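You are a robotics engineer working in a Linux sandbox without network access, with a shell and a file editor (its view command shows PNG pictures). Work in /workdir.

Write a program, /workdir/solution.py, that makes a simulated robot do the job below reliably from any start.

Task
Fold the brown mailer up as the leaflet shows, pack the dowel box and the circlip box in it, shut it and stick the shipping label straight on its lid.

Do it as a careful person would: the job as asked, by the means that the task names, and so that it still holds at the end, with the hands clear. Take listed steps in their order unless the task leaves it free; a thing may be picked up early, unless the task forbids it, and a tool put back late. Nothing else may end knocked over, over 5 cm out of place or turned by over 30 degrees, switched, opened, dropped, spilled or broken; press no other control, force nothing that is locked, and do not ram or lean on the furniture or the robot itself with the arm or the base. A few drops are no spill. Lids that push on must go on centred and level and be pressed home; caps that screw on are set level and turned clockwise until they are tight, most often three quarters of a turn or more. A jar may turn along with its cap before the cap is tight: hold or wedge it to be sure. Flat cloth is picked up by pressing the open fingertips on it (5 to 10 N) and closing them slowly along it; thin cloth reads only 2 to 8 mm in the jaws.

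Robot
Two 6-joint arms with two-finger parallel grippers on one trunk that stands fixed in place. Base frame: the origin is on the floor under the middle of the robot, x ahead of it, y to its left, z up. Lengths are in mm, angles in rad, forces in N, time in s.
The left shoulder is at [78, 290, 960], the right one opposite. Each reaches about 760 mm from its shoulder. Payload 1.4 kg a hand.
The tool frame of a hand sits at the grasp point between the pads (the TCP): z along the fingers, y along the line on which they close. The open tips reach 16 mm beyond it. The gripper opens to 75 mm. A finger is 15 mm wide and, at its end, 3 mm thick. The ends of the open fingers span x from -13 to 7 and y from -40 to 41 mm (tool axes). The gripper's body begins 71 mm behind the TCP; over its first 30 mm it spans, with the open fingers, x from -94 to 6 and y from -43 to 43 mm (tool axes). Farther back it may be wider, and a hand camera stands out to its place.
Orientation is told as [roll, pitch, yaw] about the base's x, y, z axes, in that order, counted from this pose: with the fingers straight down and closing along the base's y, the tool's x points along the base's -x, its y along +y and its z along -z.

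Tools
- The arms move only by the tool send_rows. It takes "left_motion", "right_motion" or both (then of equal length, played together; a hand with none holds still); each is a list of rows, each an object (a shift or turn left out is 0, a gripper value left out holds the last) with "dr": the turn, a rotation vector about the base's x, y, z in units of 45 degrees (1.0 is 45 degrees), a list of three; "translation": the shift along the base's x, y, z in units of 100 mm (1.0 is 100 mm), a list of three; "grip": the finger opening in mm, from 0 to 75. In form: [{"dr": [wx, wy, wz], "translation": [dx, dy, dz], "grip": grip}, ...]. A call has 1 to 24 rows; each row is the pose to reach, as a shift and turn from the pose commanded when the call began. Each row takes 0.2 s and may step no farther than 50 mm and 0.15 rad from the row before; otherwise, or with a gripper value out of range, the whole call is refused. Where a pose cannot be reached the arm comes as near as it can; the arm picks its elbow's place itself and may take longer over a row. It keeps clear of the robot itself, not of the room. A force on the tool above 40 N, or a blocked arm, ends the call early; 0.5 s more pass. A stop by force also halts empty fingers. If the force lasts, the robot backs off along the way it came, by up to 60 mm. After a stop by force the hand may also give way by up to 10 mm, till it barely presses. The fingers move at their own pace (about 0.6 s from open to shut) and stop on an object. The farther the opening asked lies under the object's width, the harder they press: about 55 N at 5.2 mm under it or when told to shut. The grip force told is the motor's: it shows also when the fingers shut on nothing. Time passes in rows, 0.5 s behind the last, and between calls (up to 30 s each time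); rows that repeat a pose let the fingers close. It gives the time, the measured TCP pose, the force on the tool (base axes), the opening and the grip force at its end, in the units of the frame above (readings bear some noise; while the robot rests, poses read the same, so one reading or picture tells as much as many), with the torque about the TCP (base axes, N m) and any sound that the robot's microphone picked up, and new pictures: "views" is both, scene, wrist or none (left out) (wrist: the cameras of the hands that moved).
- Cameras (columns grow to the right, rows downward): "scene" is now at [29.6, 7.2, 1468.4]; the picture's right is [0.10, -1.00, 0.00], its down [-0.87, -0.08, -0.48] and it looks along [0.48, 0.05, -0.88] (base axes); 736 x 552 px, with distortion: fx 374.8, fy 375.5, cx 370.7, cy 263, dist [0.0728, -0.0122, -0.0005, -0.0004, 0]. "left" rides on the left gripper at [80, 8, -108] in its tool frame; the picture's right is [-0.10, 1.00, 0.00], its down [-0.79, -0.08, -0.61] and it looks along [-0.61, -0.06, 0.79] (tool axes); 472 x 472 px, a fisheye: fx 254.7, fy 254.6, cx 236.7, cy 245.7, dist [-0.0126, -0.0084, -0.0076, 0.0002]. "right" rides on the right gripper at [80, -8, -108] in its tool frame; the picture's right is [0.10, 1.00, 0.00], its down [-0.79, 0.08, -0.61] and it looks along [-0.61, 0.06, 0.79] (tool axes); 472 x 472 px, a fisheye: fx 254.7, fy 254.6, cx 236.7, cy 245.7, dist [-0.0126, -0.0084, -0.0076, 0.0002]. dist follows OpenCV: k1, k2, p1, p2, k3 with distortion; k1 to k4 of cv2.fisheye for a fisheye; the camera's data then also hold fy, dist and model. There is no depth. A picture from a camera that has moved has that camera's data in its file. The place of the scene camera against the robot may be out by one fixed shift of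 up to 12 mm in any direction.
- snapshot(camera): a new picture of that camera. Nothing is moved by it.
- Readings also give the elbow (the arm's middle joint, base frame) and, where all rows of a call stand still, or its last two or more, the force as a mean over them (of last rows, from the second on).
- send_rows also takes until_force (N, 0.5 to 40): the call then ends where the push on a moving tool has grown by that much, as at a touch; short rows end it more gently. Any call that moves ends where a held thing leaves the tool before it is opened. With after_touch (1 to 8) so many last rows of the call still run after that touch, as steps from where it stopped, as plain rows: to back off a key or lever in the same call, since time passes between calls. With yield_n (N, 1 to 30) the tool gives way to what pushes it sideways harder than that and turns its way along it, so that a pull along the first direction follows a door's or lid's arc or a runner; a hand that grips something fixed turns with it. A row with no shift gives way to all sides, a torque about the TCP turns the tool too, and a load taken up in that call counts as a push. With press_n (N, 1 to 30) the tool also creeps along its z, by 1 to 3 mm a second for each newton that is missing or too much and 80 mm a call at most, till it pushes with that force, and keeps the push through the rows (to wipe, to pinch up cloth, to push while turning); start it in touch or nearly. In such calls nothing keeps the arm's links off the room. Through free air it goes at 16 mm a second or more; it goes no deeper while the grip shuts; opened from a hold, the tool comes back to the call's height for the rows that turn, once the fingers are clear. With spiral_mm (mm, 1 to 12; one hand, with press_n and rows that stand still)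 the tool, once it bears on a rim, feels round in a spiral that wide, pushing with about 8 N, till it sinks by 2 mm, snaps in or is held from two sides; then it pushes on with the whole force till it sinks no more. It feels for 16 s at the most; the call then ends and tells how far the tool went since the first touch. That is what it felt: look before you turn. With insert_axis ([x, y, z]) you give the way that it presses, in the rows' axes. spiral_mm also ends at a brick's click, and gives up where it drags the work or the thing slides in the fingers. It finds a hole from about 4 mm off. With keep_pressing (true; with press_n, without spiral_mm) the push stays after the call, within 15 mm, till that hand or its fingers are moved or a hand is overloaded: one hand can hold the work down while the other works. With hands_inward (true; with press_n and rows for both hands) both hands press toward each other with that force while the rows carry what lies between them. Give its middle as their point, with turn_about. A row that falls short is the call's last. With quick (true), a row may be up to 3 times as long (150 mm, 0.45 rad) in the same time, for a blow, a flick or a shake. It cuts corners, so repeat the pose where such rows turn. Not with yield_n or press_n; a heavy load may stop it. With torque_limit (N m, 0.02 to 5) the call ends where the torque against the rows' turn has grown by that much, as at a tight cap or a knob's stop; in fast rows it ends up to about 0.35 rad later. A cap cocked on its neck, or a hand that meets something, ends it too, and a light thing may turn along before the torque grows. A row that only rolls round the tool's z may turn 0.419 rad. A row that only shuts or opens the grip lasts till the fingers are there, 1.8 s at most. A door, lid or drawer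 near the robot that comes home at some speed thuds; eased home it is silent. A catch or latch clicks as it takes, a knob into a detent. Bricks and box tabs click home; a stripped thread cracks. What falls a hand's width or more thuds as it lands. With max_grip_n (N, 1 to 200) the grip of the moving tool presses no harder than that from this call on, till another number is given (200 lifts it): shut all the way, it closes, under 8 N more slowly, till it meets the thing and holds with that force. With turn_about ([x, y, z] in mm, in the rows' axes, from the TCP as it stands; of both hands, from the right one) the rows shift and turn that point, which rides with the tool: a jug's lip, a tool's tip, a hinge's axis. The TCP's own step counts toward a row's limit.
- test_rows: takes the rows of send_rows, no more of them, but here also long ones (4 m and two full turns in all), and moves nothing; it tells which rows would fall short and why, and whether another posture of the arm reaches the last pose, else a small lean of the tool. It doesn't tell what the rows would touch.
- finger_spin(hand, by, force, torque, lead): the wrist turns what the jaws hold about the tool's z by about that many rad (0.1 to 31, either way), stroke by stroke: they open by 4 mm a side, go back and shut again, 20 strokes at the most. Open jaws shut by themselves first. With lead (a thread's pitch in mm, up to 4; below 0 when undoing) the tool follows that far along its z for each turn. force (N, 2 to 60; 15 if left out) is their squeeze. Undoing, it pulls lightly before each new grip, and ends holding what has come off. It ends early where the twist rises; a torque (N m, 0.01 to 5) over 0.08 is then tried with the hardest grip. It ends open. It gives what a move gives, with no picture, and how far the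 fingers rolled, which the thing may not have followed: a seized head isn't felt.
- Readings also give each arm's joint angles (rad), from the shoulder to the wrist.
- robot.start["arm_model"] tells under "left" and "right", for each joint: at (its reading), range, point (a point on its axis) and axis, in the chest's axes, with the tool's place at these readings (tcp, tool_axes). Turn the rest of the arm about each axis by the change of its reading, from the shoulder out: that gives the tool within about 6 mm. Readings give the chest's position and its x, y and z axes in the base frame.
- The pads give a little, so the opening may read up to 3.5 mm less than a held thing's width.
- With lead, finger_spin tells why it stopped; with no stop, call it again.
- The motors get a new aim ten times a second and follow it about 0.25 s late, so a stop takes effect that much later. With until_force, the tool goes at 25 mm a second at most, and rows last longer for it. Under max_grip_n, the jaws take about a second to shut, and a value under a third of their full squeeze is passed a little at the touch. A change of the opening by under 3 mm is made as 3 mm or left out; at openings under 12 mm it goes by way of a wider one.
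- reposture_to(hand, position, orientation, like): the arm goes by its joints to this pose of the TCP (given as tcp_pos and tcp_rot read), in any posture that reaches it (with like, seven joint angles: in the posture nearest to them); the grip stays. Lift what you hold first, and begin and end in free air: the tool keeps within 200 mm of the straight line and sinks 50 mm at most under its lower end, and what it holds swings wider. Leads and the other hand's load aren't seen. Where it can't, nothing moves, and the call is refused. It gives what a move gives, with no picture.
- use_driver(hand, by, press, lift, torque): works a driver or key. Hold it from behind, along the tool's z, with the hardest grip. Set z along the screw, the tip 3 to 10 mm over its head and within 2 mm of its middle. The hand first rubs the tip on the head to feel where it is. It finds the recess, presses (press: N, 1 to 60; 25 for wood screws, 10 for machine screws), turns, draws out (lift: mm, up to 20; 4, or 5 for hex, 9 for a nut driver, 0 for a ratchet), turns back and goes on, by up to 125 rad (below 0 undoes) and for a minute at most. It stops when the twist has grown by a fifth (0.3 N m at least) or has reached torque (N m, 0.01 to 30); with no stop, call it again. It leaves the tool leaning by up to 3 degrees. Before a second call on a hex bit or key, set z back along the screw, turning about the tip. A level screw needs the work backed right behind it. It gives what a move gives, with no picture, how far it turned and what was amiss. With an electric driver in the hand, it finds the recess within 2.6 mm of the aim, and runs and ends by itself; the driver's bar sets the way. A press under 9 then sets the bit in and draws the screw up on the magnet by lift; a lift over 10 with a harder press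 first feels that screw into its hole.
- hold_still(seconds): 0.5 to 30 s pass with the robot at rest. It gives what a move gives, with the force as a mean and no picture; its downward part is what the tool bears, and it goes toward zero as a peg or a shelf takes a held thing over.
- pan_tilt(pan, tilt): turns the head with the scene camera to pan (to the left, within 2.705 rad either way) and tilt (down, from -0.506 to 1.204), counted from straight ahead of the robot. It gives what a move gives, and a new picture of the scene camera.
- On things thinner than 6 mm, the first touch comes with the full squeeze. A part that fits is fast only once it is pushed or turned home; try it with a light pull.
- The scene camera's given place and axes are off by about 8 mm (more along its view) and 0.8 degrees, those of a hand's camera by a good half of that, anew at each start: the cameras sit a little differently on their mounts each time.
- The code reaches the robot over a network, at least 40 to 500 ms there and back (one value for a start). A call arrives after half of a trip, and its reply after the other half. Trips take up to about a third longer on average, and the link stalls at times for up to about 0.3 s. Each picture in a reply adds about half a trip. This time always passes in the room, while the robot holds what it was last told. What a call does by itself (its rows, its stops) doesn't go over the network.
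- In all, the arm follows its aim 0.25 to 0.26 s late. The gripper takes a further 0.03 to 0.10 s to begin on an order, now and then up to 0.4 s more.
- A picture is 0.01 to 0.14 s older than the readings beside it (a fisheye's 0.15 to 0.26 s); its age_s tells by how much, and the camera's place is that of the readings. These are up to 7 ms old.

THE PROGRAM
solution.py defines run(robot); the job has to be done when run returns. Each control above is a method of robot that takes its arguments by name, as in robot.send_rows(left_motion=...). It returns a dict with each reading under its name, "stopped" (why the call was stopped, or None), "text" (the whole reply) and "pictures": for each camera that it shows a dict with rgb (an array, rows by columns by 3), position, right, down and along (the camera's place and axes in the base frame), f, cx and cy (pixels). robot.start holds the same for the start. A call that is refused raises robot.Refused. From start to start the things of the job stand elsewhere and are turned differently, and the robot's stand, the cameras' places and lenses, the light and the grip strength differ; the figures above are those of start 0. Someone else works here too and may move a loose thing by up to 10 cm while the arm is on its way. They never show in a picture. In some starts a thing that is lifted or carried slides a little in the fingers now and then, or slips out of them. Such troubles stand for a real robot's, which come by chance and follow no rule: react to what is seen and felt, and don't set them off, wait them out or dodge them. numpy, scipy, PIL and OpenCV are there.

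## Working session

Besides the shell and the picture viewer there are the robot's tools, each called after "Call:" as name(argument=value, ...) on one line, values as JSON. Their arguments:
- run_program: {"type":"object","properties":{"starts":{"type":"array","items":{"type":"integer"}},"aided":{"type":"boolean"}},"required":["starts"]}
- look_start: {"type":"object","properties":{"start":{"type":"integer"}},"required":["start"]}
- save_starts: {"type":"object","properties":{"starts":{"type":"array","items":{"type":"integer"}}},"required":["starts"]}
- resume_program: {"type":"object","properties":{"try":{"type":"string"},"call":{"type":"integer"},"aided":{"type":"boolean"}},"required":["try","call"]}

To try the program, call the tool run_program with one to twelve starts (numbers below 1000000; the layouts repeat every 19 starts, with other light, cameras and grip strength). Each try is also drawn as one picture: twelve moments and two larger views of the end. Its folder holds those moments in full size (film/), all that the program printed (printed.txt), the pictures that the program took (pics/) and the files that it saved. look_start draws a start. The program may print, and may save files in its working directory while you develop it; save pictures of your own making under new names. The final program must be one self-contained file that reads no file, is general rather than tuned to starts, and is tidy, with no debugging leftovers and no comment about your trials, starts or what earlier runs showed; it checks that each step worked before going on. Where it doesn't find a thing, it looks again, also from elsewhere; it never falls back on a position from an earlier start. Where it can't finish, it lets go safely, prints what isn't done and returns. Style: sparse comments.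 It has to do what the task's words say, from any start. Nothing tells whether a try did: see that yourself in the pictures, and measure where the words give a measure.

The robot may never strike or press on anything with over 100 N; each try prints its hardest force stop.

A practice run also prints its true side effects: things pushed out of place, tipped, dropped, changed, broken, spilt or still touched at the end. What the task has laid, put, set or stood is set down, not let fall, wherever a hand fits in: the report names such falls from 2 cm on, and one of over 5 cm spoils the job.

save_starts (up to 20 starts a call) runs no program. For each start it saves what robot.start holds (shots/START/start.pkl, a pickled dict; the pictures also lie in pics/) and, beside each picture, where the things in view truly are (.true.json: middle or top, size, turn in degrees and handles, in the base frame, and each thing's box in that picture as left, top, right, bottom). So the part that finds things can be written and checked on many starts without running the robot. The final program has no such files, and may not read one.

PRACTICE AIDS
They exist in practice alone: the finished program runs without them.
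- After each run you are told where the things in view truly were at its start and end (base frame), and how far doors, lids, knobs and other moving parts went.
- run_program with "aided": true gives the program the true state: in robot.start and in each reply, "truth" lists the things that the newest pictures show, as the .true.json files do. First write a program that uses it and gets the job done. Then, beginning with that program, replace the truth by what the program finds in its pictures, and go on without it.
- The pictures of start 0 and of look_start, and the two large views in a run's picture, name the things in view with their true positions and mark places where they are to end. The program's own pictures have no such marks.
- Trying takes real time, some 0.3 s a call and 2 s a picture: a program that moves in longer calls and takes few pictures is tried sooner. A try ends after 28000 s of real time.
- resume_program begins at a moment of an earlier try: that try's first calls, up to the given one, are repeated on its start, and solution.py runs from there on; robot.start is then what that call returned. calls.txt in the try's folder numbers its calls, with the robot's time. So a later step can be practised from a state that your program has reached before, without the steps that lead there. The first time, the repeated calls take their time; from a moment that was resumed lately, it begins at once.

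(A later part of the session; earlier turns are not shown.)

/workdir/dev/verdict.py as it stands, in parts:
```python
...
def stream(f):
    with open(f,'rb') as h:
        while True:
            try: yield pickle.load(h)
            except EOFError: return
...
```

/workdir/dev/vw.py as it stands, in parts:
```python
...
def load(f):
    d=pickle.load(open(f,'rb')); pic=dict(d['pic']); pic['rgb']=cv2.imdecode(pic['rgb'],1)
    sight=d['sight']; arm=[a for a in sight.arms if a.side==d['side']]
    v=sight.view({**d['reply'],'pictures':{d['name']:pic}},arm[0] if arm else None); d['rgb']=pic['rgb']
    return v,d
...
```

```bash
cd /workdir && sed -n '/== 8/,/== 10/p' runs/118_start157/log.txt | cut -c1-260; sed -n '486,557p' src/i_job.py
```

```text
228 == 8 packing t=557 real=1212
230 pack/slide/carry R[ 57. -62.  42.] lag[-2.  7.  3.] f[-1.  2.  4.] g2.2 M415,-8,-90 z743 t1 
231 pack/slide/carry R[ 59. -69.  42.] lag[-2.  6.  4.] f[-0.  2.  4.] g2.2 M407,-11,-90 
232   fit card [416.  -8. -90.] share 0.85 err 9.1,2.5,-0.2  [1]
233 pack/slide/carry/renew_hold R[ 52. -52.  42.] lag[ 5. -0.  2.] f[ 3. -5. 16.] g2.5 M407,-11,-90 
234 pack/slide/release R[ 52. -52.  87.] lag[ 2. -2. -4.] f[-0. -0. -1.] g28.5 M407,-11,-90 
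237   fit card [415.  -9. -90.] share 0.97 err 8.4,2.2,0.4 lid=-29(-26) [1]
238   fit blue [ 547. -239.  -79.] share 0.63 err 8.3,1.2,3.8 [1]
241   fit blue [ 550. -239.  -82.] share 0.96 err 11.0,1.1,0.9 [1]
242 pack/pack_box/pick_box R[238. 134.   7.] lag[-1.  1.  3.] f[1. 1. 1.] g67.0 M407,-11,-90 
243 pack/pack_box/pick_box R[238. 133.   5.] lag[-1.  2.  6.] f[ 1. -0.  2.] g43.8 M407,-11,-90 
244 pack/pack_box/pick_box R[238. 134.  47.] lag[ 0. -3. -6.] f[-1. -0. -2.] g43.8 M407,-11,-90 
245   fit card [415.  -9. -90.] share 0.96 err 8.5,2.2,0.4 lid=-29(-26) [1]
248 pack/pack_box/put_box R[-33.  -1.  96.] lag[-0. -3. -2.] f[ 0.  0. -0.] g43.8 M407,-11,-90 
249   fit blue [ 7.  2. -0.] share 0.40 err 4.8,-2.1,0.7 [1]
250 pack/pack_box/put_box R[-33.   1.  10.] lag[ 1. -3.  6.] f[-0. -1.  4.] g43.8 M407,-11,-90 
251 pack/pack_box/put_box R[-33.   1.  10.] lag[-0. -2.  1.] f[ 1. -0.  1.] g51.8 M407,-11,-90 
252 pack/pack_box/put_box R[-33.   1.  96.] lag[ 1. -1. -6.] f[ 1.  0. -1.] g51.8 M407,-11,-90 
254   fit card [415.  -9. -90.] share 0.94 err 8.4,2.3,0.3 lid=-29(-26) [1]
269   fit green [ 633. -122.  -34.] share 0.98 err 4.1,-3.6,0.8 [1]
271 pack/pack_box/fetch_box/slide/take_front R[ 52. -52.  42.] lag[2. 2. 2.] f[-0. -0.  1.] g34.5 M407,-11,-90 
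272 pack/pack_box/fetch_box/slide/take_front/pinch R[ 52. -52.  42.] lag[2. 0. 1.] f[ 0. -1.  1.] g2.5 M407,-10,-89 
273 ox/slide/take_front/hold_front/hold/renew_hold R[ 52. -52.  42.] lag[ 4.  0. -1.] f[ 0. -1. 15.] g2.5 M407,-10,-89 
274   fit card [416.  -7. -89.] share 0.96 err 9.0,3.0,0.4  [1]
276 pack/pack_box/fetch_box/slide/carry R[-86. -50.  42.] lag[1. 1. 1.] f[ 1. -1. -0.] g2.5 M410,129,-89 
277 pack/pack_box/fetch_box/slide/carry R[-88. -51.  42.] lag[0. 1. 2.] f[1. 1. 0.] g2.5 M408,131,-88 
278   fit card [418. 135. -88.] share 0.97 err 9.5,3.6,-0.4  [1]
279 pack/pack_box/fetch_box/slide/carry/renew_hold R[ 52. -52.  42.] lag[ 4. -2. -0.] f[ 3. -3. 13.] g2.5 M409,132,-88 
280 pack/pack_box/fetch_box/slide/release R[ 52. -52.  87.] lag[ 1. -1. -5.] f[-1.  0. -0.] g27.5 M409,132,-88 
282   fit card [418. 135. -88.] share 0.99 err 9.0,3.2,0.1 lid=-29(-26) [1]
283   fit green [ 637. -115.  -35.] share 0.98 err 8.3,3.1,0.1 [1]
286 pack/pack_box/fetch_box/stage_box R[273. 157.  40.] lag[ 1. -3. -5.] f[ 1. -0. -1.] g0.0 M409,132,-88 
288   fit green [ 529. -145.  -44.] share 1.00 err 9.1,2.8,0.0 [1]
291   fit green [ 527. -148.  136.] share 0.99 err 7.2,-0.1,0.4 [1]
292 pack/pack_box/fetch_box/stage_box/pick_box R[282.  94.   6.] lag[-0.  1.  2.] f[-0.  1.  1.] g72.0 M409,132,-88 
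293 pack/pack_box/fetch_box/stage_box/pick_box R[282.  93.   4.] lag[-0.  1.  4.] f[-0.  1.  2.] g49.0 M409,132,-88 
294 pack/pack_box/fetch_box/stage_box/pick_box R[282.  94.  46.] lag[ 1. -2. -6.] f[ 0. -0. -1.] g49.0 M409,132,-88 
296 pack/pack_box/fetch_box/stage_box/put_box R[365. 124.  46.] lag[ 0. -4. -6.] f[-0.  0. -2.] g49.0 M409,132,-88 
297   fit green [ 3.  1. -2.] share 0.93 err 7.4,-4.3,-2.0 [1]
298 pack/pack_box/fetch_box/stage_box/put_box R[363. 129.   6.] lag[ 0. -5.  0.] f[ 1. -0.  3.] g49.0 M409,132,-88 
299 pack/pack_box/fetch_box/stage_box/put_box R[363. 129.   6.] lag[ 0. -4. -1.] f[ 0. -1.  0.] g70.0 M409,132,-88 
300 pack/pack_box/fetch_box/stage_box/put_box R[363. 129.  46.] lag[-0. -2. -6.] f[ 1. -1. -0.] g70.0 M409,132,-88 
302   fit green [ 559. -213.   44.] share 0.94 err 7.5,4.3,-1.5 [1]
304 pack/pack_box/fetch_box/slide/take_front R[ 52. -52.  42.] lag[0. 2. 3.] f[-1. -0.  1.] g34.5 M409,132,-88 
305 pack/pack_box/fetch_box/slide/take_front/pinch R[ 52. -52.  42.] lag[-1.  2.  4.] f[1. 1. 2.] g2.5 M411,132,-87 
306 ox/slide/take_front/hold_front/hold/renew_hold R[ 52. -52.  42.] lag[2. 2. 1.] f[ 2. -2. 14.] g2.5 M411,132,-87 
307   fit card [420. 136. -87.] share 0.99 err 9.5,3.8,0.1  [1]
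309 pack/pack_box/fetch_box/slide/carry R[194. -69.  42.] lag[-3.  7.  2.] f[-1.  1.  3.] g2.5 M413,-7,-90 
310 pack/pack_box/fetch_box/slide/carry R[197. -76.  42.] lag[-1.  9.  2.] f[-1.  1.  2.] g2.5 M409,-13,-90 
311   fit card [418. -10. -90.] share 0.97 err 8.9,2.7,-0.4  [1]
312 pack/pack_box/fetch_box/slide/carry/renew_hold R[ 52. -52.  42.] lag[ 3. -1.  1.] f[ 2. -3. 15.] g2.5 M408,-13,-90 
313 pack/pack_box/fetch_box/slide/release R[ 52. -52.  87.] lag[-1. -1. -2.] f[-0. -1. -0.] g28.5 M408,-13,-90 
315   fit card [417. -11. -90.] share 0.96 err 8.9,2.2,0.5 lid=-29(-26) [1]
318   fit green [ 560. -217.  225.] share 1.00 err 8.0,-0.3,0.0 [1]
319 pack/pack_box/pick_box R[213. 136.   6.] lag[0. 2. 4.] f[ 0. -1. -1.] g72.0 M408,-13,-90 
320 pack/pack_box/pick_box R[212. 135.   3.] lag[-1.  3.  6.] f[0. 0. 3.] g49.0 M408,-13,-90 
321 pack/pack_box/pick_box R[213. 136.  46.] lag[ 1. -4. -7.] f[ 0. -0. -1.] g49.0 M408,-13,-90 
322   fit card [417. -11. -90.] share 0.96 err 8.9,2.0,0.5 lid=-29(-26) [1]
325 pack/pack_box/put_box R[27. -1. 95.] lag[-1. -3. -2.] f[ 1. -2. -0.] g49.0 M408,-13,-90 
326   fit green [ 6.  1. -3.] share 0.45 err 4.8,-1.6,-3.5 [1]
327 pack/pack_box/put_box R[27.  6.  9.] lag[ 5. -2.  6.] f[1. 0. 4.] g49.0 M424,-13,-91 bw=90 lid=-24
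328 pack/pack_box/put_box R[27.  6.  9.] lag[1. 1. 6.] f[1. 0. 1.] g57.0 M424,-13,-91 
329 pack/pack_box/put_box R[27.  6. 95.] lag[ 2.  0. -4.] f[-1.  0. -0.] g57.0 M424,-13,-91 
331   fit card [433. -11. -91.] share 0.97 err 8.6,2.5,0.3 lid=-28(-24) [1]
331 == 9 the wings t=756 real=1540
333 fold_wings/take_lid L[-62.  74. 116.] lag[-0. -1. -1.] f[1. 4. 0.] g68.0 M424,-13,-91 
334 fold_wings/take_lid/pinch L[-62.  74. 116.] lag[ 1. -4. -1.] f[-0. -1.  0.] g2.0 M430,-15,-91 lid=-8
335 fold_wings/take_lid/hold/renew_hold L[-37.  54.  62.] lag[-4.  2. -8.] f[-0.  2. 17.] g2.0 M429,-14,-91 lid=-0
336   fit card [438. -11. -91.] share 0.92 err 8.9,3.1,0.3  [1]
338 fold_wings/fold_wing R[116.  76. 118.] lag[ 1.  0. -3.] f[ 0.  2. -0.] g60.0 M429,-14,-91 
339 fold_wings/fold_wing R[ 51.  38. 118.] lag[ 6. -3. -2.] f[ 2. -2. -0.] g15.5 M428,-14,-91 rlw=158
340 fold_wings/fold_wing/pinch R[ 51.  52. 118.] lag[ 6. -3. -2.] f[ 1. -3. -0.] g6.0 M428,-13,-91 rlw=172
341 fold_wings/fold_wing/hold/renew_hold R[31. 54. 62.] lag[11. -7. -7.] f[ 4. -0. 18.] g5.8 M428,-13,-91 
342 fold_wings/release L[-165.   44.  160.] lag[ 1. -1. -2.] f[-0. -2.  0.] g60.2 M428,-13,-91 
343 fold_wings L[-200.   20.  190.] lag[ 1.  0. -2.] f[ 0. -0.  0.] g60.2 M428,-13,-92 
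344   fit card [437. -11. -91.] share 0.95 err 9.4,2.4,0.8  [1]
346 fold_wings/fold_wing L[-116.   76.  128.] lag[-3.  0. -5.] f[-1.  3. -1.] g60.2 M428,-13,-92 
347 fold_wings/fold_wing L[-51.  38. 128.] lag[-8. -0. -1.] f[-3. -3.  0.] g18.0 M428,-12,-92 llw=138
348 fold_wings/fold_wing/pinch L[-51.  52. 128.] lag[-9. -0. -1.] f[-5. -1.  0.] g4.0 M428,-13,-91 llw=172
349 fold_wings/fold_wing/hold/renew_hold L[-31.  54.  62.] lag[-12.  -1.  -6.] f[-4.  3. 15.] g4.0 M428,-13,-91 
350 fold_wings/release R[165.  43. 158.] lag[-1.  0.  1.] f[-1. -2.  0.] g59.8 M430,-15,-89 rlw=102
351   fit card [439. -13. -89.] share 0.96 err 9.5,2.1,-0.3  [1]
351 == 10 shutting the lid t=810 real=1664
        self.latch_side(side)

    def slide(self, stage):
        side = -self.first
        if side not in self.body.holds:
            self.take_front(side, 93)
        self.carry(stage, 93)
        self.release(side)
        self.park()
        self.look({'lid': 8})

    def fetch_box(self, name):
        """Brings the box to where it can be gripped; if the mailer hinders that, it is slid aside meanwhile."""
        T = self.mailer.frame
        if not self.stage_box(name, apply(T, FLOOR_CORNERS), T):
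            self.slide(aside_stage(-self.first))
            for other in sorted(self.boxes, key=lambda other: self.boxes[other].place[1]):
                self.stage_box(other, apply(T, FLOOR_CORNERS), T)
            self.slide(self.label_grasp[-1])

    def pack_box(self, name):
        _, colour, place = BOXES[name]
        for _ in range(5):
            self.fetch_box(name)
            cost, box, grasp = self.room.best_grasp(self.boxes[name], self.others(name, [self.mailer.frame]))
            if cost < 30 and self.pick_box(name, box, grasp):
                self.look({'lid': 8})
                T = self.mailer.frame
                if apply(inverse(T), box.frame[:3, 3])[0] > 160:
                    beside = grasp.placed(T @ planar((220, 5, place[2]), 40))
                    self.body.travel({RIGHT: beside}, beside.point[2])
                self.put_box(name, grasp, T @ planar(place, CARD), 86, 7)
            self.park([RIGHT], 110)
            view = self.look({'lid': 8})
            if colour_inside(view, self.mailer, colour) > 250:
                return self.boxes.pop(name)
        raise Unfinished(f'the {name} is not in the mailer')

    def pack(self):
        self.room.avoid([])
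        self.slide(self.label_grasp[-1])
        while self.boxes:
            self.pack_box(min(self.boxes, key=lambda name: self.room.best_grasp(
                self.boxes[name], self.others(name, [self.mailer.frame]))[0]))

    # ---- the lid

    def fold_wing(self, side):
        grip, (near, sweep) = WING_GRIPS[side], WINGS[side]
        for _ in range(3):
            self.travel(side, near[0], 130)
            self.move(side, near[1:])
            self.move(side, sweep)
            if self.pinch(side, [grip.way(0, grip=0, pace=6)], TWO_LAYERS):
                self.hold(side, grip.hold(0, 18 if grip.flip > 0 else 12), grip.leave(0))
                self.fold({('wing', side): 172})
                return
            self.move(side, grip.leave(0))
            self.look()
        raise Unfinished('a wing of the lid could not be folded')

    def fold_wings(self):
        self.take_lid(LEFT, 0, 18)
        self.fold_wing(RIGHT)
        self.release(LEFT)
        self.move(LEFT, [Way((200, 20, 190), hand(yaw, 0)) for yaw in (60, 0, -40)])
        self.look()
        self.fold_wing(LEFT)
        self.release(RIGHT)
        self.fold({('wing', RIGHT): 104})
        self.look()
```

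```bash
cd /workdir && grep -n "BOXES =\|PACKING_PITCH =" -A4 src/*.py | head -30; cat dev/verdict.py; ls runs/118_start157 | sed -n 30,200p | tr '\n' ' '; sed -n '/def box_grasp/,/^$/p' src/*.py; sed -n '/def colour_inside/,/^$/p' src/*.py
```

```text
src/g_paths.py:307:BOXES = {'dowel box': ((85, 50, 17), 'green', (27, 6, -90)), 'circlip box': ((75, 45, 18), 'blue', (-33, 6, -90))}
src/g_paths.py:308:PACKING_PITCH = -22
src/g_paths.py-309-LABEL_SIZE, FEEDER_TOP, LABEL_SPOT = (60, 80, 0), 815.0, vec(20, 0, HEIGHT)
src/g_paths.py-310-LAID = vec(19, 4, 1.5)        # where a label that will lie right is seen while its near end is still held up
src/g_paths.py-311-WATCH = REST.but((10, 50, 0))
src/g_paths.py-312-
import pickle,sys,glob,numpy as np
def stream(f):
    with open(f,'rb') as h:
        while True:
            try: yield pickle.load(h)
            except EOFError: return
def short(n): return ''.join(w[0] for w in n.split()[2:]) if n.count(' ')>2 else 'lid'
for pat in (sys.argv[1:] if __name__=="__main__" else []):
  for d in sorted(glob.glob('/workdir/runs/'+pat+'*')):
    A={};T={};M=None;t=0
    for n,c,r in stream(d+'/replies.pkl'):
        t=r['time_s']
        for x in r.get('truth',[]):
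            if 'now' in x: A[short(x['name'])]=x['now']
            elif x['name']=='brown mailer': M=x
            elif 'yaw' in x and M: T[x['name']]=(x,M,n)
    if M is None: print(d,'no truth'); continue
    o=d.split('/')[-1]+f' n={n} t={t:.0f} '+' '.join(f'{k}={v:.0f}' for k,v in sorted(A.items()))
    for k in('dowel box','circlip box','shipping label'):
        if k in T:
            x,m,n=T[k]; a=np.radians(m['yaw']); dx,dy=np.subtract(x['centre'][:2],m['centre'][:2])
            o+=f"\n    {k}@{n} X{dx*np.cos(a)+dy*np.sin(a):.0f} Y{-dx*np.sin(a)+dy*np.cos(a):.0f} z{x['centre'][2]:.0f} yaw{(x['yaw']-m['yaw']+90)%180-90:.0f} tilt{x['tilt']} {x['foot_top_z']}"
    print(o)
state10.key state10.pkl state11.key state11.pkl v003s.pkl v006r.pkl v007l.pkl v010r.pkl v011l.pkl v014r.pkl v015l.pkl v018r.pkl v019l.pkl v022r.pkl v023l.pkl v025s.pkl v029s.pkl v030s.pkl v032s.pkl v036s.pkl v040s.pkl v044s.pkl v045s.pkl v048r.pkl v049l.pkl v052r.pkl v053l.pkl v058s.pkl v064s.pkl v070s.pkl v076s.pkl v086s.pkl v093s.pkl v098s.pkl v102s.pkl v112s.pkl v116s.pkl v123s.pkl v129s.pkl v136s.pkl v142s.pkl v148s.pkl v152s.pkl v157s.pkl v166s.pkl v175s.pkl v192s.pkl v200s.pkl v204s.pkl v214s.pkl v228s.pkl v232s.pkl v237s.pkl v238s.pkl v241r.pkl v245s.pkl v249r.pkl v254s.pkl v255s.pkl v258s.pkl v261s.pkl v264s.pkl v268r.pkl v274s.pkl v278s.pkl v282s.pkl v283s.pkl v288s.pkl v291r.pkl v297r.pkl v302s.pkl v307s.pkl v311s.pkl v315s.pkl v318r.pkl v322s.pkl v326r.pkl v331s.pkl v336s.pkl v344s.pkl v351s.pkl v366s.pkl v373s.pkl v374r.pkl v377s.pkl v382s.pkl v386s.pkl v387r.pkl v420s.pkl v421s.pkl v422r.pkl def box_grasp(size, pitch=PACKING_PITCH):
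    """Across a box, in its frame; the camera is toward its X."""
    return Way((7, 0, size[2] - 11), rz(180) @ ry(pitch) @ DOWN, pace=8)

def colour_inside(view, mailer, colour):
    """Area of a box's colour that shows over the mailer's floor."""
    uv = view.project(apply(mailer.frame, cuboid(range(-76, 77, 2), range(-46, 49, 2), [20])))
    return 4 * sample(view.colours[colour] * view.free, uv).sum()
```

```bash
cd /workdir && cat dev/wrap.py
```

```text
# development wrapper: logs, truth comparison, state pickles for resuming
import sys,os,glob,pickle,time,inspect,json,types
import numpy as np, cv2
here=os.path.dirname(os.path.abspath(__file__))
import core
from core import *
np.set_printoptions(precision=0,suppress=True,linewidth=200)
CFG=json.load(open('/workdir/dev/cfg.json'))
class S: n=0; A={}; M=None; things={}; out=None; job=None; t0=time.time()
def log(*a):
    print(S.n,*a,file=S.out,flush=True)
def short(n): return ''.join(w[0] for w in n.split()[2:]) if n.count(' ')>2 else 'lid'
def where():
    return '/'.join(f.function for f in inspect.stack(0)[::-1] if f.filename.endswith('core.py') and f.function not in('move','send','call','<lambda>','<listcomp>','<dictcomp>'))[-46:]
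def truth_line():
    o=''
    if S.M is not None: o+='M%.0f,%.0f,%.0f'%tuple(S.M[:3])+(' z%.0f t%s'%tuple(S.M[3:]) if S.M[3]>742.5 else '')
    ch={k:v for k,v in S.A.items() if abs(v-S.P.get(k,0))>CFG.get('step',2.5)}; S.P.update(ch)
    return o+' '+' '.join(f'{k}={v:.0f}' for k,v in ch.items())
S.P={}
_call=Body.call
def call(self,control,**k):
    r=_call(self,control,**k); S.n+=1
    pickle.dump((S.n,control,{**{a:b for a,b in r.items() if a!='arm_model'},'pictures':{c:{**p,'rgb':cv2.imencode('.png',np.asarray(p['rgb']))[1]} for c,p in r['pictures'].items()}}),S.rep); S.rep.flush()
    print(S.n,*key(r),file=S.keys,flush=True)
    for t in r.get('truth',[]):
        if 'now' in t: S.A[short(t['name'])]=t['now']
        elif t['name']=='brown mailer': S.M=(*t['centre'][:2],t['yaw'],t['centre'][2],t['tilt'])
        elif 'centre' in t: S.things[t['name']]=t
    odd=[l for l in r['text'].split('\n') if l and not l.startswith(('time_s','left_','right_','chest','head','stops so far','left joints','right joints'))]
    if odd and control in('send_rows','hold_still'): log('!!',' | '.join(odd)[:230])
    return r
Body.call=call
_move=Body.move
def move(self,paths,wait=0,share=0.7):
    try: _move(self,paths,wait,share)
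    finally:
        w=where(); o=w
        if not w.endswith('travel'):
            R=S.job.mailer.frame[:3,:3] if S.job.mailer else np.eye(3)
            for side,p in paths.items():
                P=apply(inverse(S.job.mailer.frame),p[-1].point)
                o+=f" {'R' if side>0 else 'L'}{P} lag{R.T@self.lag(side,p[-1])} f{R.T@self.reading(side,'force')} g{self.gap(side):.1f}"
            if 'tuck' in w and -1 in self.holds: o+=f' holdlag{R.T@self.lag(-1,self.holds[-1])} F={np.linalg.norm(paths[1][-1].force):.1f}'
            log(o,truth_line())
Body.move=move
_view=Job.view
def view(self,side=None):
    v=_view(self,side); name=self.body.arms[side].name if side else 'scene'
    pic=dict(v.lens); pic['rgb']=cv2.imencode('.png',np.asarray(pic['rgb']))[1]
    r={k:x for k,x in self.body.reply.items() if k not in('pictures','arm_model')}
    pickle.dump(dict(pic=pic,name=name,reply=r,side=side,sight=self.sight,mailer=self.mailer,A=dict(S.A),M=S.M,things=dict(S.things),where=where()),open(f'v{S.n:03d}{name[0]}.pkl','wb'))
    return v
Job.view=view
NAMES={'front':'fw','back':'bw','lid':'lid','tuck':'tf'}
for s,c in((1,'r'),(-1,'l')): NAMES.update({('outer',s):c+'ow',('top',s):c+'wt',('inner',s):c+'iw',('front ear',s):c+'fe',('back ear',s):c+'be',('wing',s):c+'lw'})
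_fit=core.fit_shape
def fit(views,shape,doubts=(),reach=14):
    m,share=_fit(views,shape,doubts,reach); o=f'  fit {shape.ink} {m.place} share {share:.2f}'
    if shape.ink=='card' and S.M is not None:
        e=wrapped(m.place-S.M[:3]); o+=' err %.1f,%.1f,%.1f '%tuple(e)+' '.join(f'{NAMES[k]}={m.folds[k]:.0f}({S.A.get(NAMES[k],0):.0f})' for k in dict(doubts))
    for n,ink in(('dowel box','green'),('circlip box','blue'),('shipping label','paper')):
        if shape.ink==ink and n in S.things:
            t=S.things[n]; c=m.frame[:3,3]; o+=' err %.1f,%.1f,%.1f'%(c[0]-t['centre'][0],c[1]-t['centre'][1],wrapped(np.degrees(np.arctan2(m.frame[1,0],m.frame[0,0]))-t['yaw'],180))
    log(o,f'[{len(views)}]'); return m,share
core.fit_shape=fit
_lk=core.likeness
def lk(v,m):
    x=_lk(v,m)
    if 'shut_lid' in where() or 'label_on' in where(): log('  like',m.folds.get('lid'),m.folds.get('tuck'),round(x))
    return x
core.likeness=lk
_look=Job.look
def look(self,*a,**k):
    if CFG.get('wrist') and not getattr(S,'dry',0):
        for side in self.body.holds: self.view(side)
    return _look(self,*a,**k)
Job.look=look
def key(r): return np.r_[r['left_joint angles'],r['right_joint angles'],r['time_s']*.001]
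class Proxy:
    def __init__(s,robot,replies): s.robot,s.replies,s.Refused=robot,replies,robot.Refused
    def __getattr__(s,name):
        def f(**k):
            if s.replies:
                n,c,r=s.replies.pop(0); assert c==name,(n,c,name)
                if not s.replies: log('-- live from here')
                return {**r,'pictures':{c:{**p,'rgb':cv2.imdecode(p['rgb'],1)} for c,p in r['pictures'].items()}}
            return getattr(s.robot,name)(**k)
        return f
def stream(f):
    with open(f,'rb') as h:
        while True:
            try: yield pickle.load(h)
            except EOFError: return
def variant():
    for k in range(99):
        try: os.mkdir(f'/tmp/variant/{k}'); return k
        except FileExistsError: pass
def run(robot):
    S.out=open('log.txt','w'); S.rep=open('replies.pkl','wb'); S.keys=open('keys.txt','w'); job=S.job=Job(robot); begin=0
    if CFG.get('patch'): exec(open(CFG['patch']).read(),globals())
    if robot.start['time_s']>0:
        best=(9,None,0); want=key(robot.start)
        for d in sorted(glob.glob('/workdir/runs/*'))[::-1][:40]:
            cand=[(abs(np.loadtxt(f)-want).max(),d,pickle.load(open(f[:-3]+'pkl','rb'))['n']) for f in glob.glob(d+'/state*.key') if abs(np.loadtxt(f)-want).max()<1e-3]
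            if os.path.exists(d+'/keys.txt') and os.path.getsize(d+'/keys.txt'):
                K=np.loadtxt(d+'/keys.txt',ndmin=2); e=abs(K[:,1:]-want).max(1); cand.append((e.min(),d,int(K[e.argmin(),0])))
            for c in cand:
                if c[0]<best[0]-1e-7: best=c
        _,d,n=best
        st=max((s for s in (pickle.load(open(f,'rb')) for f in sorted(glob.glob(d+'/state*.pkl'))) if s['n']<=n),key=lambda s:(s['n'],s['step']))
        robot=Proxy(robot,[x for x in stream(d+'/replies.pkl') if st['n']<x[0]<=n] if n>st['n'] else [])
        job=S.job=st['job']; job.body.robot=robot; begin=st['step']; S.n=st['n']; S.A,S.M,S.things=st['truth']
        log('restored',best); globals().get('restored',lambda job:None)(job)
    for i,(name,step) in list(enumerate(job.steps()))[begin:CFG.get('until',99)]:
        job.body.robot=None; rep=job.body.reply; job.body.reply={**rep,'pictures':{}}
        pickle.dump(dict(job=job,step=i,n=S.n,truth=(S.A,S.M,S.things)),open(f'state{i:02d}.pkl','wb')); np.savetxt(f'state{i:02d}.key',key(rep)); job.body.robot=robot
        log('==',i,name,'t=%.0f real=%.0f'%(rep['time_s'],time.time()-S.t0))
        try: step()
        except (Unfinished,robot.Refused) as e:
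            log('FAILED',e); print('FAILED',i,name,e,'call',S.n)
            if not getattr(S,'dry',0):
                for side in (None,1,-1): job.view(side)
            return
    log('== end',' '.join(f'{k}={v:.0f}' for k,v in S.A.items()),{k:(t['centre'],t.get('yaw'),t.get('tilt')) for k,t in S.things.items() if 'lead' not in k},'t=%.0f real=%.0f'%(job.body.reply['time_s'],time.time()-S.t0)); print('end')
_pt=Job.push_tuck
def pt(self,ways):
    r=_pt(self,ways); log('    tuck angle %.0f radius %.1f need %.1f'%r); return r
Job.push_tuck=pt
```

```bash
cd /workdir && cat > /tmp/boxy.py <<'E'
import sys,glob,pickle,numpy as np
sys.path.insert(0,'dev')
from verdict import stream
d=sys.argv[1]; M=None; last={}
for n,c,r in stream(d+'/replies.pkl'):
    for x in r.get('truth',[]):
        if x['name']=='brown mailer': M=x
    for x in r.get('truth',[]):
        if x['name'] in('dowel box','circlip box') and n>=int(sys.argv[2]):
            a=np.radians(M['yaw']); dx,dy=np.subtract(x['centre'][:2],M['centre'][:2])
            v=(round(dx*np.cos(a)+dy*np.sin(a)),round(-dx*np.sin(a)+dy*np.cos(a)),round(x['centre'][2]),round(x['yaw']-M['yaw']),x['tilt'])
            if last.get(x['name'])!=v: print(n,c,x['name'],v,M['centre'],M['yaw']); last[x['name']]=v
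E
python /tmp/boxy.py runs/118_start157 318; grep -h "put_box R\[ *-\?[23][0-9]\. " -B1 runs/11[348]_*/log.txt | grep -v "^--" | awk '/fit/{print; next} /put_box R\[ *-?[23][0-9]\. +-?[0-9]+\. +(9|10)\.\]/ && /g4[0-9]/{print}' | sed 's/pack\/pack_box\/put_box//' | cut -c1-120 | head -150
```

```text
318 snapshot dowel box (204, 144, 748, 135, 0) [408.0, -13.0, 741.0] -90.0
318 snapshot circlip box (-35, 1, 752, -90, 0) [408.0, -13.0, 741.0] -90.0
320 send_rows dowel box (203, 144, 748, 135, 0) [408.0, -13.0, 741.0] -90.0
321 send_rows dowel box (204, 137, 778, 135, 1) [408.0, -13.0, 741.0] -90.0
323 send_rows dowel box (219, 3, 780, 91, 1) [408.0, -13.0, 741.0] -90.0
324 send_rows dowel box (24, 2, 830, 91, 1) [408.0, -13.0, 741.0] -90.0
327 send_rows dowel box (31, -5, 753, 91, 1) [424.0, -13.0, 741.0] -91.0
327 send_rows circlip box (-34, 7, 752, 271, 0) [424.0, -13.0, 741.0] -91.0
328 send_rows dowel box (31, -4, 751, 91, 0) [424.0, -13.0, 741.0] -91.0
334 send_rows dowel box (30, -7, 751, 91, 0) [430.0, -15.0, 741.0] -91.0
334 send_rows circlip box (-35, 4, 752, 271, 0) [430.0, -15.0, 741.0] -91.0
335 send_rows dowel box (31, -7, 751, 92, 0) [429.0, -14.0, 741.0] -91.0
335 send_rows circlip box (-34, 4, 752, -89, 0) [429.0, -14.0, 741.0] -91.0
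339 send_rows dowel box (30, -7, 751, 91, 0) [428.0, -14.0, 741.0] -91.0
339 send_rows circlip box (-35, 4, 752, 271, 0) [428.0, -14.0, 741.0] -91.0
340 send_rows dowel box (31, -8, 751, 91, 0) [428.0, -13.0, 741.0] -91.0
340 send_rows circlip box (-34, 4, 752, 271, 0) [428.0, -13.0, 741.0] -91.0
341 send_rows dowel box (31, -8, 752, 91, 0) [428.0, -13.0, 742.0] -91.0
342 send_rows dowel box (31, -8, 751, 91, 0) [428.0, -13.0, 741.0] -91.0
342 send_rows circlip box (-34, 4, 752, 270, 0) [428.0, -13.0, 741.0] -91.0
343 send_rows dowel box (30, -8, 751, 92, 0) [428.0, -13.0, 741.0] -92.0
343 send_rows circlip box (-34, 5, 752, 271, 0) [428.0, -13.0, 741.0] -92.0
345 send_rows circlip box (-35, 5, 752, 271, 0) [428.0, -13.0, 741.0] -92.0
347 send_rows dowel box (31, -8, 752, 92, 0) [428.0, -12.0, 742.0] -92.0
347 send_rows circlip box (-34, 4, 752, 271, 0) [428.0, -12.0, 742.0] -92.0
348 send_rows dowel box (30, -8, 752, 91, 0) [428.0, -13.0, 742.0] -91.0
348 send_rows circlip box (-35, 4, 752, 270, 0) [428.0, -13.0, 742.0] -91.0
350 send_rows dowel box (31, -9, 751, 91, 0) [430.0, -15.0, 741.0] -89.0
350 send_rows circlip box (-34, 5, 752, -89, 0) [430.0, -15.0, 741.0] -89.0
353 send_rows dowel box (30, -9, 751, 91, 0) [430.0, -16.0, 741.0] -89.0
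353 send_rows circlip box (-35, 5, 752, -89, 0) [430.0, -16.0, 741.0] -89.0
356 send_rows dowel box (31, -9, 751, 91, 0) [430.0, -16.0, 741.0] -89.0
361 send_rows dowel box (31, -10, 751, 92, 0) [431.0, -16.0, 741.0] -89.0
361 send_rows circlip box (-34, 4, 752, -89, 0) [431.0, -16.0, 741.0] -89.0
362 send_rows dowel box (30, -9, 751, 91, 0) [435.0, -20.0, 741.0] -86.0
362 send_rows circlip box (-35, 4, 752, -89, 0) [435.0, -20.0, 741.0] -86.0
363 send_rows dowel box (31, -9, 751, 91, 0) [438.0, -20.0, 741.0] -86.0
363 send_rows circlip box (-34, 3, 752, -90, 0) [438.0, -20.0, 741.0] -86.0
364 send_rows circlip box (-34, 4, 752, -90, 0) [438.0, -20.0, 741.0] -86.0
367 send_rows circlip box (-35, 3, 752, -89, 0) [439.0, -20.0, 741.0] -86.0
368 send_rows dowel box (31, -7, 751, 91, 0) [438.0, -21.0, 741.0] -84.0
368 send_rows circlip box (-36, 5, 752, -90, 0) [438.0, -21.0, 741.0] -84.0
385 send_rows dowel box (32, -7, 751, 91, 0) [438.0, -21.0, 741.0] -84.0
390 send_rows dowel box (33, -7, 751, 91, 0) [438.0, -21.0, 741.0] -85.0
391 send_rows dowel box (33, -7, 751, 92, 0) [438.0, -21.0, 741.0] -85.0
222   fit card [419. -10. -89.] share 0.95 err 8.2,-0.0,-0.1 lid=-25(-21) [1]
226   fit blue [ 5.  2. -2.] share 0.41 err 6.0,-3.5,-1.1 [1]
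227  R[-35.   5.  10.] lag[ 2. -4.  5.] f[ 1. -2.  5.] g43.8 M411,-10,-89 
299   fit card [418. -11. -89.] share 0.93 err 9.0,0.1,-0.1 lid=-24(-21) [1]
303   fit green [ 3.  2. -4.] share 0.49 err 5.5,-3.1,-3.8 [1]
304  R[26.  3.  9.] lag[ 1. -2.  6.] f[-0. -2.  4.] g49.0 M409,-11,-89 
248   fit card [ 360.  -75. -103.] share 0.95 err -12.4,-2.6,-1.6 lid=-28(-26) [1]
252   fit green [ 0.  1. -1.] share 0.84 err -14.2,-4.7,-2.4 [1]
253  R[26.  3.  9.] lag[ 4. -5.  1.] f[ 1. -1.  4.] g49.0 M372,-72,-101 
265   fit card [ 360.  -75. -103.] share 0.94 err -12.4,-2.6,-1.5 lid=-28(-26) [1]
269   fit blue [ 1. -7. 12.] share 0.51 err -9.7,1.7,10.8 [1]
270  R[-34.   3.  10.] lag[ 3. -6. -3.] f[ 1. -1.  2.] g44.0 M372,-72,-101 
239   fit card [366. -53. -92.] share 0.92 err 0.6,-3.1,-0.3 lid=-26(-25) [1]
243   fit green [ 2.  2. -2.] share 0.80 err -0.9,-4.7,-1.6 [1]
244  R[23.  2.  9.] lag[ 3. -4.  3.] f[ 1. -2.  5.] g48.9 M365,-50,-92 
256   fit card [366. -53. -92.] share 0.90 err 0.7,-3.0,-0.3 lid=-26(-24) [1]
260   fit blue [ 2.  1. -0.] share 0.83 err 2.0,-2.7,-1.1 [1]
261  R[-33.   5.  10.] lag[ 3. -5.  2.] f[-0.  0.  3.] g44.1 M365,-50,-92 
233   fit card [376. -57. -95.] share 0.89 err 3.0,4.9,0.3 lid=-28(-26) [1]
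237   fit green [-1.  1. -1.] share 0.87 err 2.9,2.9,-0.9 [1]
238  R[26.  0.  9.] lag[ 2. -4.  2.] f[ 2. -1.  4.] g49.0 M373,-62,-95 
250   fit card [377. -56. -95.] share 0.96 err 3.8,5.5,0.2 lid=-27(-26) [1]
254   fit blue [ 1.  1. -2.] share 0.75 err 2.4,2.2,-1.2 [1]
255  R[-35.   1.  10.] lag[ 4. -3.  3.] f[ 1. -2.  4.] g43.8 M373,-62,-95 
261   fit card [369.  14. -88.] share 0.94 err -7.3,1.3,0.6 lid=-26(-24) [1]
265   fit green [ 1.  1. -1.] share 0.87 err -5.7,-1.3,0.1 [1]
266  R[25.  2.  9.] lag[ 3. -5.  1.] f[ 1. -1.  3.] g49.0 M376,13,-89 
278   fit card [369.  14. -88.] share 0.94 err -7.3,1.2,0.6 lid=-26(-24) [1]
282   fit blue [-0.  1. -1.] share 0.84 err -6.2,-1.6,-1.2 [1]
283  R[-35.   2.  10.] lag[ 4. -4.  0.] f[ 1. -2.  3.] g44.1 M376,13,-89 
237   fit card [374. -27. -93.] share 0.98 err 1.1,0.3,-0.2 lid=-27(-25) [1]
241   fit green [ 1. -8. 13.] share 0.49 err -0.6,7.1,13.3 [1]
242  R[25.  3.  9.] lag[ 5. -6.  1.] f[ 1. -1.  4.] g49.0 M373,-27,-93 
254   fit card [374. -27. -93.] share 0.98 err 0.1,0.5,-0.3 lid=-27(-25) [1]
258   fit blue [ 2.  0. -0.] share 0.83 err 1.9,-0.6,-0.4 [1]
259  R[-37.   3.  10.] lag[ 6. -5. -1.] f[ 0. -1.  4.] g44.1 M374,-27,-93 
226   fit card [367.  -8. -87.] share 0.99 err 3.0,-5.0,-0.7 lid=-24(-22) [1]
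230   fit green [-0.  2. -3.] share 0.68 err 1.4,-7.2,-2.7 [1]
231  R[25.  1.  9.] lag[ 2. -3.  5.] f[ 1. -1.  5.] g49.0 M365,-2,-86 
243   fit card [368.  -7. -87.] share 0.98 err 3.5,-4.8,-0.6 lid=-24(-22) [1]
247   fit blue [-2. -6. 12.] share 0.54 err 3.6,1.5,12.3 [1]
248  R[-35.  -0.  10.] lag[ 4. -5.  2.] f[ 1. -1.  4.] g44.0 M365,-2,-86 
254   fit card [379.  -5. -97.] share 0.99 err 10.3,3.3,0.0 lid=-23(-22) [1]
258   fit green [ 3.  1. -3.] share 0.67 err 7.9,0.7,-3.0 [1]
259  R[24.  3.  9.] lag[ 2. -2.  5.] f[ 1. -0.  3.] g49.0 M369,-8,-97 
271   fit card [379.  -5. -97.] share 0.99 err 10.5,3.4,0.0 lid=-23(-22) [1]
275   fit blue [ 2.  0. -3.] share 0.56 err 7.4,2.1,-2.4 [1]
276  R[-35.   3.  10.] lag[ 3. -4.  6.] f[ 1. -2.  5.] g43.8 M369,-8,-97 
276   fit card [ 358.  -72. -103.] share 0.93 err -10.8,-1.9,-1.4 lid=-29(-27) [1]
280   fit green [-3. -0. -1.] share 0.87 err -10.7,-2.7,-1.3 [1]
281  R[25. -1.  9.] lag[ 4. -6. -2.] f[ 1. -1.  4.] g49.1 M369,-70,-102 
293   fit card [ 358.  -72. -103.] share 0.93 err -10.8,-1.8,-1.4 lid=-29(-27) [1]
297   fit blue [-2. -1.  1.] share 0.60 err -8.0,-1.5,0.2 [1]
298  R[-33.  -0.  10.] lag[ 5. -4. -3.] f[ 1. -0.  1.] g44.2 M369,-70,-102 
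214   fit card [381.   8. -91.] share 0.97 err -9.7,-1.1,0.6 lid=-23(-21) [1]
218   fit green [ 1.  2. -2.] share 0.76 err -13.6,-3.1,-1.0 [1]
219  R[25.  4.  9.] lag[ 4. -5.  3.] f[ 0. -3.  5.] g49.0 M391,9,-92 
231   fit card [382.   8. -91.] share 0.96 err -9.9,-1.5,0.2 lid=-23(-21) [1]
235   fit blue [-1.  2. -2.] share 0.72 err -11.1,-2.7,-0.4 [1]
236  R[-36.   0.  10.] lag[ 5. -4.  1.] f[-1.  1.  2.] g44.1 M392,9,-91 
245   fit card [416. -17. -95.] share 0.95 err 9.3,1.7,0.2 lid=-25(-21) [1]
249   fit blue [ 1.  1. -4.] share 0.64 err 8.3,-0.3,-1.9 [1]
250  R[-37.   3.  10.] lag[ 5. -4.  4.] f[ 0. -1.  4.] g44.1 M407,-19,-95 
307   fit card [417. -16. -94.] share 0.95 err 9.5,2.1,-0.3 lid=-24(-21) [1]
311   fit green [ 1.  2. -3.] share 0.69 err 7.1,-1.3,-1.8 [1]
312  R[23.  1.  9.] lag[ 4. -3.  4.] f[ 1. -2.  4.] g49.0 M408,-18,-94 
325   fit card [419. -11. -90.] share 0.97 err 8.9,1.1,0.4 lid=-27(-25) [1]
329   fit blue [ 2.  1. -3.] share 0.62 err 7.5,-1.8,-2.5 [1]
330  R[-34.   3.  10.] lag[ 2. -3.  3.] f[ 3. -3.  4.] g43.9 M410,-12,-90 
342   fit card [419. -11. -90.] share 0.96 err 9.1,1.2,0.3 lid=-27(-25) [1]
346   fit green [ 4.  2. -4.] share 0.44 err 5.0,-1.6,-3.3 [1]
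347  R[25.  5.  9.] lag[ 1. -3.  5.] f[ 0. -2.  4.] g49.0 M410,-12,-90 
237   fit card [377.  10. -90.] share 0.88 err 4.3,3.8,-0.5 lid=-28(-26) [1]
241   fit blue [ 2.  0. -2.] share 0.61 err 4.0,1.3,-2.5 [1]
242  R[-33.   3.  10.] lag[ 1. -3.  4.] f[ 1. -1.  3.] g44.0 M373,6,-90 
254   fit card [377.  10. -91.] share 0.87 err 4.4,3.9,-0.5 lid=-28(-26) [1]
258   fit green [  6. -11.  18.] share 0.34 err 2.0,13.8,18.3 [1]
259  R[25. -1.  9.] lag[ 2. -2.  5.] f[ 0. -1.  4.] g49.0 M373,6,-90 
263   fit card [385. -11. -93.] share 1.00 err -7.8,0.8,-0.1 lid=-28(-27) [1]
267   fit green [13. -0. -1.] share 0.73 err -9.6,-1.5,-1.5 [1]
268  R[26. 14.  9.] lag[ 2. -3.  4.] f[ 1. -1.  4.] g48.9 M393,-12,-93 
280   fit card [386. -11. -93.] share 0.99 err -7.9,0.7,-0.0 lid=-30(-27) [1]
284   fit blue [ 2.  1. -2.] share 0.67 err -7.5,-2.1,-2.6 [1]
285  R[-34.   2.  10.] lag[ 3. -3.  2.] f[ 1. -2.  2.] g43.8 M394,-12,-93 
225   fit card [379.  -4. -95.] share 0.92 err 4.5,-4.4,-1.1 lid=-29(-27) [1]
229   fit green [ 6.  1. -3.] share 0.51 err -1.0,-6.1,-4.2 [1]
230  R[27.  6.  9.] lag[ 1. -3.  6.] f[ 1. -2.  5.] g48.9 M375,0,-94 
242   fit card [379.  -4. -95.] share 0.91 err 4.5,-4.3,-1.0 lid=-29(-27) [1]
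246   fit blue [ 3. -9. 15.] share 0.44 err 4.1,4.2,14.3 [1]
247  R[-34.   5.  10.] lag[ 2. -3.  3.] f[ 1. -0.  3.] g44.0 M375,0,-94 
34   fit blue [ 0. -0. -1.] share 0.85 err 0.1,-5.4,-0.6 [1]
245   fit card [405.  -2. -90.] share 0.81 err 2.6,-2.0,-0.7 lid=-27(-26) [1]
249   fit green [  7. -10.  18.] share 0.34 err -1.6,8.0,17.6 [1]
250  R[27. -1.  9.] lag[ 2. -3.  6.] f[ 0. -2.  5.] g48.9 M402,0,-89 
262   fit card [405.  -2. -90.] share 0.78 err 2.7,-1.8,-0.7 lid=-27(-26) [1]
266   fit blue [ 2. -8. 15.] share 0.50 err 1.6,4.6,14.5 [1]
267  R[-33.   3.  10.] lag[ 2. -4.  1.] f[ 1. -1.  2.] g43.9 M402,0,-89 
257   fit card [373. -45. -92.] share 0.90 err 3.3,1.3,-0.4 lid=-25(-24) [1]
261   fit green [ 2. -9. 15.] share 0.41 err 0.3,9.3,14.6 [1]
262  R[26.  4.  9.] lag[ 1. -3.  4.] f[ 1. -2.  3.] g48.8 M371,-46,-92 
274   fit card [374. -45. -92.] share 0.90 err 2.6,1.4,-0.4 lid=-24(-24) [1]
278   fit blue [ 2. -0. -1.] share 0.61 err 1.7,0.3,-1.3 [1]
279  R[-34.   2.  10.] lag[ 2. -4.  4.] f[ 1. -2.  4.] g43.9 M371,-46,-92 
211   fit card [410.  -5. -95.] share 0.89 err -5.5,1.7,-0.1 lid=-29(-26) [1]
215   fit blue [ 2.  1. -1.] share 0.70 err -4.2,0.4,-1.2 [1]
216  R[-34.   3.  10.] lag[ 2. -3.  3.] f[ 2. -2.  4.] g43.7 M415,-7,-95 
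232   fit card [410.  -5. -95.] share 0.91 err -5.4,1.8,-0.1 lid=-29(-26) [1]
236   fit green [ 2.  2. -2.] share 0.77 err -7.1,-0.6,-1.9 [1]
237  R[26.  2.  9.] lag[ 1. -3.  5.] f[ 0. -1.  4.] g48.8 M415,-7,-95 
226   fit card [371.  -7. -91.] share 0.95 err 3.1,-1.4,-0.7 lid=-27(-24) [1]
230   fit green [  4. -10.  18.] share 0.41 err -0.9,7.8,16.4 [1]
231  R[26.  6.  9.] lag[ 1. -3.  5.] f[ 1. -2.  5.] g49.0 M368,-6,-90 
258   fit card [371.  -7. -91.] share 0.94 err 3.1,-1.3,-0.7 lid=-26(-24) [1]
262   fit blue [-0.  1. -1.] share 0.82 err 3.0,-2.6,-2.0 [1]
263  R[-35.  -0.  10.] lag[ 3. -3.  4.] f[ 1. -1.  3.] g43.9 M368,-6,-90 
243   fit card [380.  -6. -95.] share 0.99 err 7.1,-2.9,-0.9 lid=-25(-24) [1]
247   fit green [ 3.  2. -2.] share 0.67 err 5.0,-4.0,-2.3 [1]
248  R[26.  4.  9.] lag[ 0. -2.  5.] f[ 2. -1.  3.] g48.9 M374,-3,-94 
260   fit card [381.  -5. -95.] share 0.99 err 7.0,-2.2,-1.0 lid=-25(-24) [1]
264   fit blue [ 1.  1. -3.] share 0.67 err 7.1,-3.8,-3.5 [1]
265  R[-34.   1.  10.] lag[ 2. -3.  5.] f[0. 0. 3.] g43.9 M374,-3,-94 
258   fit card [377.   0. -87.] share 0.86 err -3.9,7.4,1.0 lid=-29(-27) [1]
262   fit green [ 3.  2. -2.] share 0.62 err -5.0,4.7,-1.0 [1]
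263  R[26.  2.  9.] lag[ 1. -4.  4.] f[ 1. -1.  5.] g49.0 M381,-7,-88 
275   fit card [378.   1. -87.] share 0.86 err -3.5,7.6,1.0 lid=-28(-27) [1]
279   fit blue [ 4.  3. -3.] share 0.58 err -6.6,3.5,-2.4 [1]
280  R[-33.   6.  10.] lag[ 1. -4.  6.] f[ 2. -2.  4.] g43.7 M381,-7,-88 
230   fit card [378.   9. -91.] share 0.97 err 3.2,3.8,0.4 lid=-29(-27) [1]
234   fit green [ 3.  1. -2.] share 0.67 err 0.7,1.6,-2.2 [1]
235  R[25.  3.  9.] lag[ 1. -3.  5.] f[ 1. -2.  5.] g49.0 M375,5,-91 
256   fit card [378.   9. -91.] share 0.97 err 3.2,3.8,0.4 lid=-29(-27) [1]
260   fit blue [ 1.  2. -4.] share 0.60 err 0.9,1.7,-3.2 [1]
261  R[-33.   3.  10.] lag[ 1. -3.  7.] f[ 3. -3.  5.] g43.8 M375,5,-91 
248   fit card [380. -57. -95.] share 0.92 err 3.8,2.8,-0.2 lid=-28(-26) [1]
252   fit blue [3. 0. 0.] share 0.58 err 1.6,3.3,0.3 [1]
253  R[-35.   4.  10.] lag[ 0. -3.  5.] f[ 1. -1.  5.] g43.7 M376,-60,-95 
280   fit card [380. -57. -95.] share 0.90 err 3.8,2.8,-0.2 lid=-28(-26) [1]
284   fit green [ 2.  2. -2.] share 0.71 err 2.8,0.8,-1.8 [1]
285  R[26.  3.  9.] lag[ 1. -4.  4.] f[ 0. -1.  4.] g48.9 M376,-60,-95 
259   fit card [382.   9. -92.] share 0.99 err -6.9,2.4,-0.2 lid=-26(-24) [1]
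263   fit green [ 3.  2. -2.] share 0.79 err -7.7,-0.4,-1.2 [1]
264  R[26.  3.  9.] lag[ 2. -3.  2.] f[ 1. -2.  5.] g49.0 M389,7,-92 
276   fit card [382.   9. -92.] share 0.99 err -6.8,2.5,-0.2 lid=-26(-24) [1]
280   fit blue [ 2.  2. -2.] share 0.69 err -7.0,-0.7,-1.8 [1]
281  R[-33.   2.  10.] lag[ 0. -3.  3.] f[-1. -1.  3.] g44.0 M389,7,-92 
236   fit card [376. -25. -93.] share 0.97 err 1.4,0.5,-0.3 lid=-25(-23) [1]
240   fit green [ 3. -9. 15.] share 0.41 err 0.6,9.4,14.8 [1]
241  R[26.  3.  9.] lag[ 1. -3.  3.] f[ 1. -1.  3.] g48.8 M375,-25,-93 
253   fit card [376. -24. -93.] share 0.98 err 1.5,0.5,-0.3 lid=-25(-23) [1]
257   fit blue [ 2.  1. -2.] share 0.76 err 1.2,-2.0,-1.5 [1]
```

```bash
cd /workdir && cat dev/vw.py; python - <<'E'
import pickle,cv2,numpy as np
ims=[]
for f in ('v249r','v326r'):
    d=pickle.load(open(f'runs/118_start157/{f}.pkl','rb')); ims.append(cv2.resize(cv2.imdecode(d['pic']['rgb'],1)[:,:,::-1],None,fx=1.4,fy=1.4))
top=np.hstack(ims)
ims=[]
for f in ('v322s','v331s','v351s'):
    d=pickle.load(open(f'runs/118_start157/{f}.pkl','rb')); im=cv2.imdecode(d['pic']['rgb'],1)[:,:,::-1]; ims.append(cv2.resize(im[130:310,310:490],(440,440),interpolation=cv2.INTER_CUBIC))
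b=np.hstack(ims); b=cv2.copyMakeBorder(b,0,0,0,top.shape[1]-b.shape[1],0)
cv2.imwrite('/tmp/a.png',np.vstack([top,b]))
E
```

```text
import sys; sys.path.insert(0,'/workdir/dev')
import pickle,glob,numpy as np,cv2,copy
from core import *
np.set_printoptions(precision=1,suppress=True,linewidth=200)
NAMES={'front':'fw','back':'bw','lid':'lid','tuck':'tf'}
for s,c in((1,'r'),(-1,'l')): NAMES.update({('outer',s):c+'ow',('top',s):c+'wt',('inner',s):c+'iw',('front ear',s):c+'fe',('back ear',s):c+'be',('wing',s):c+'lw'})
def load(f):
    d=pickle.load(open(f,'rb')); pic=dict(d['pic']); pic['rgb']=cv2.imdecode(pic['rgb'],1)
    sight=d['sight']; arm=[a for a in sight.arms if a.side==d['side']]
    v=sight.view({**d['reply'],'pictures':{d['name']:pic}},arm[0] if arm else None); d['rgb']=pic['rgb']
    return v,d
def draw(v,d,shapes=(),zoom=1,crop=None):
    im=cv2.resize(d['rgb'][...,::-1].copy(),None,fx=zoom,fy=zoom,interpolation=cv2.INTER_CUBIC)
    for sh in shapes:
        for o in sh.outlines(1): cv2.polylines(im,[np.round(((v.project(o)+.5)*zoom-.5)*8).astype(np.int32)],True,(0,0,255),1,cv2.LINE_AA,3)
    if crop: x0,y0,x1,y1=[int(c*zoom) for c in crop]; im=im[y0:y1,x0:x1]
    return im
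if __name__=='__main__':
    # vw.py out zoom file[:x0,y0,x1,y1][+] ...
    ims=[]
    for a in sys.argv[3:]:
        plus=a.endswith('+'); a=a.rstrip('+'); f,*c=a.split(':'); v,d=load(glob.glob('/workdir/runs/'+f+'*')[0])
        ims.append(draw(v,d,[d['mailer']] if plus else [],float(sys.argv[2]),list(map(int,c[0].split(','))) if c else None))
    h=max(i.shape[0] for i in ims); cv2.imwrite(sys.argv[1],np.hstack([np.pad(i,((0,h-i.shape[0]),(0,4),(0,0))) for i in ims]))Traceback (most recent call last):
  File "<stdin>", line 4, in <module>
ModuleNotFoundError: No module named 'core'
```

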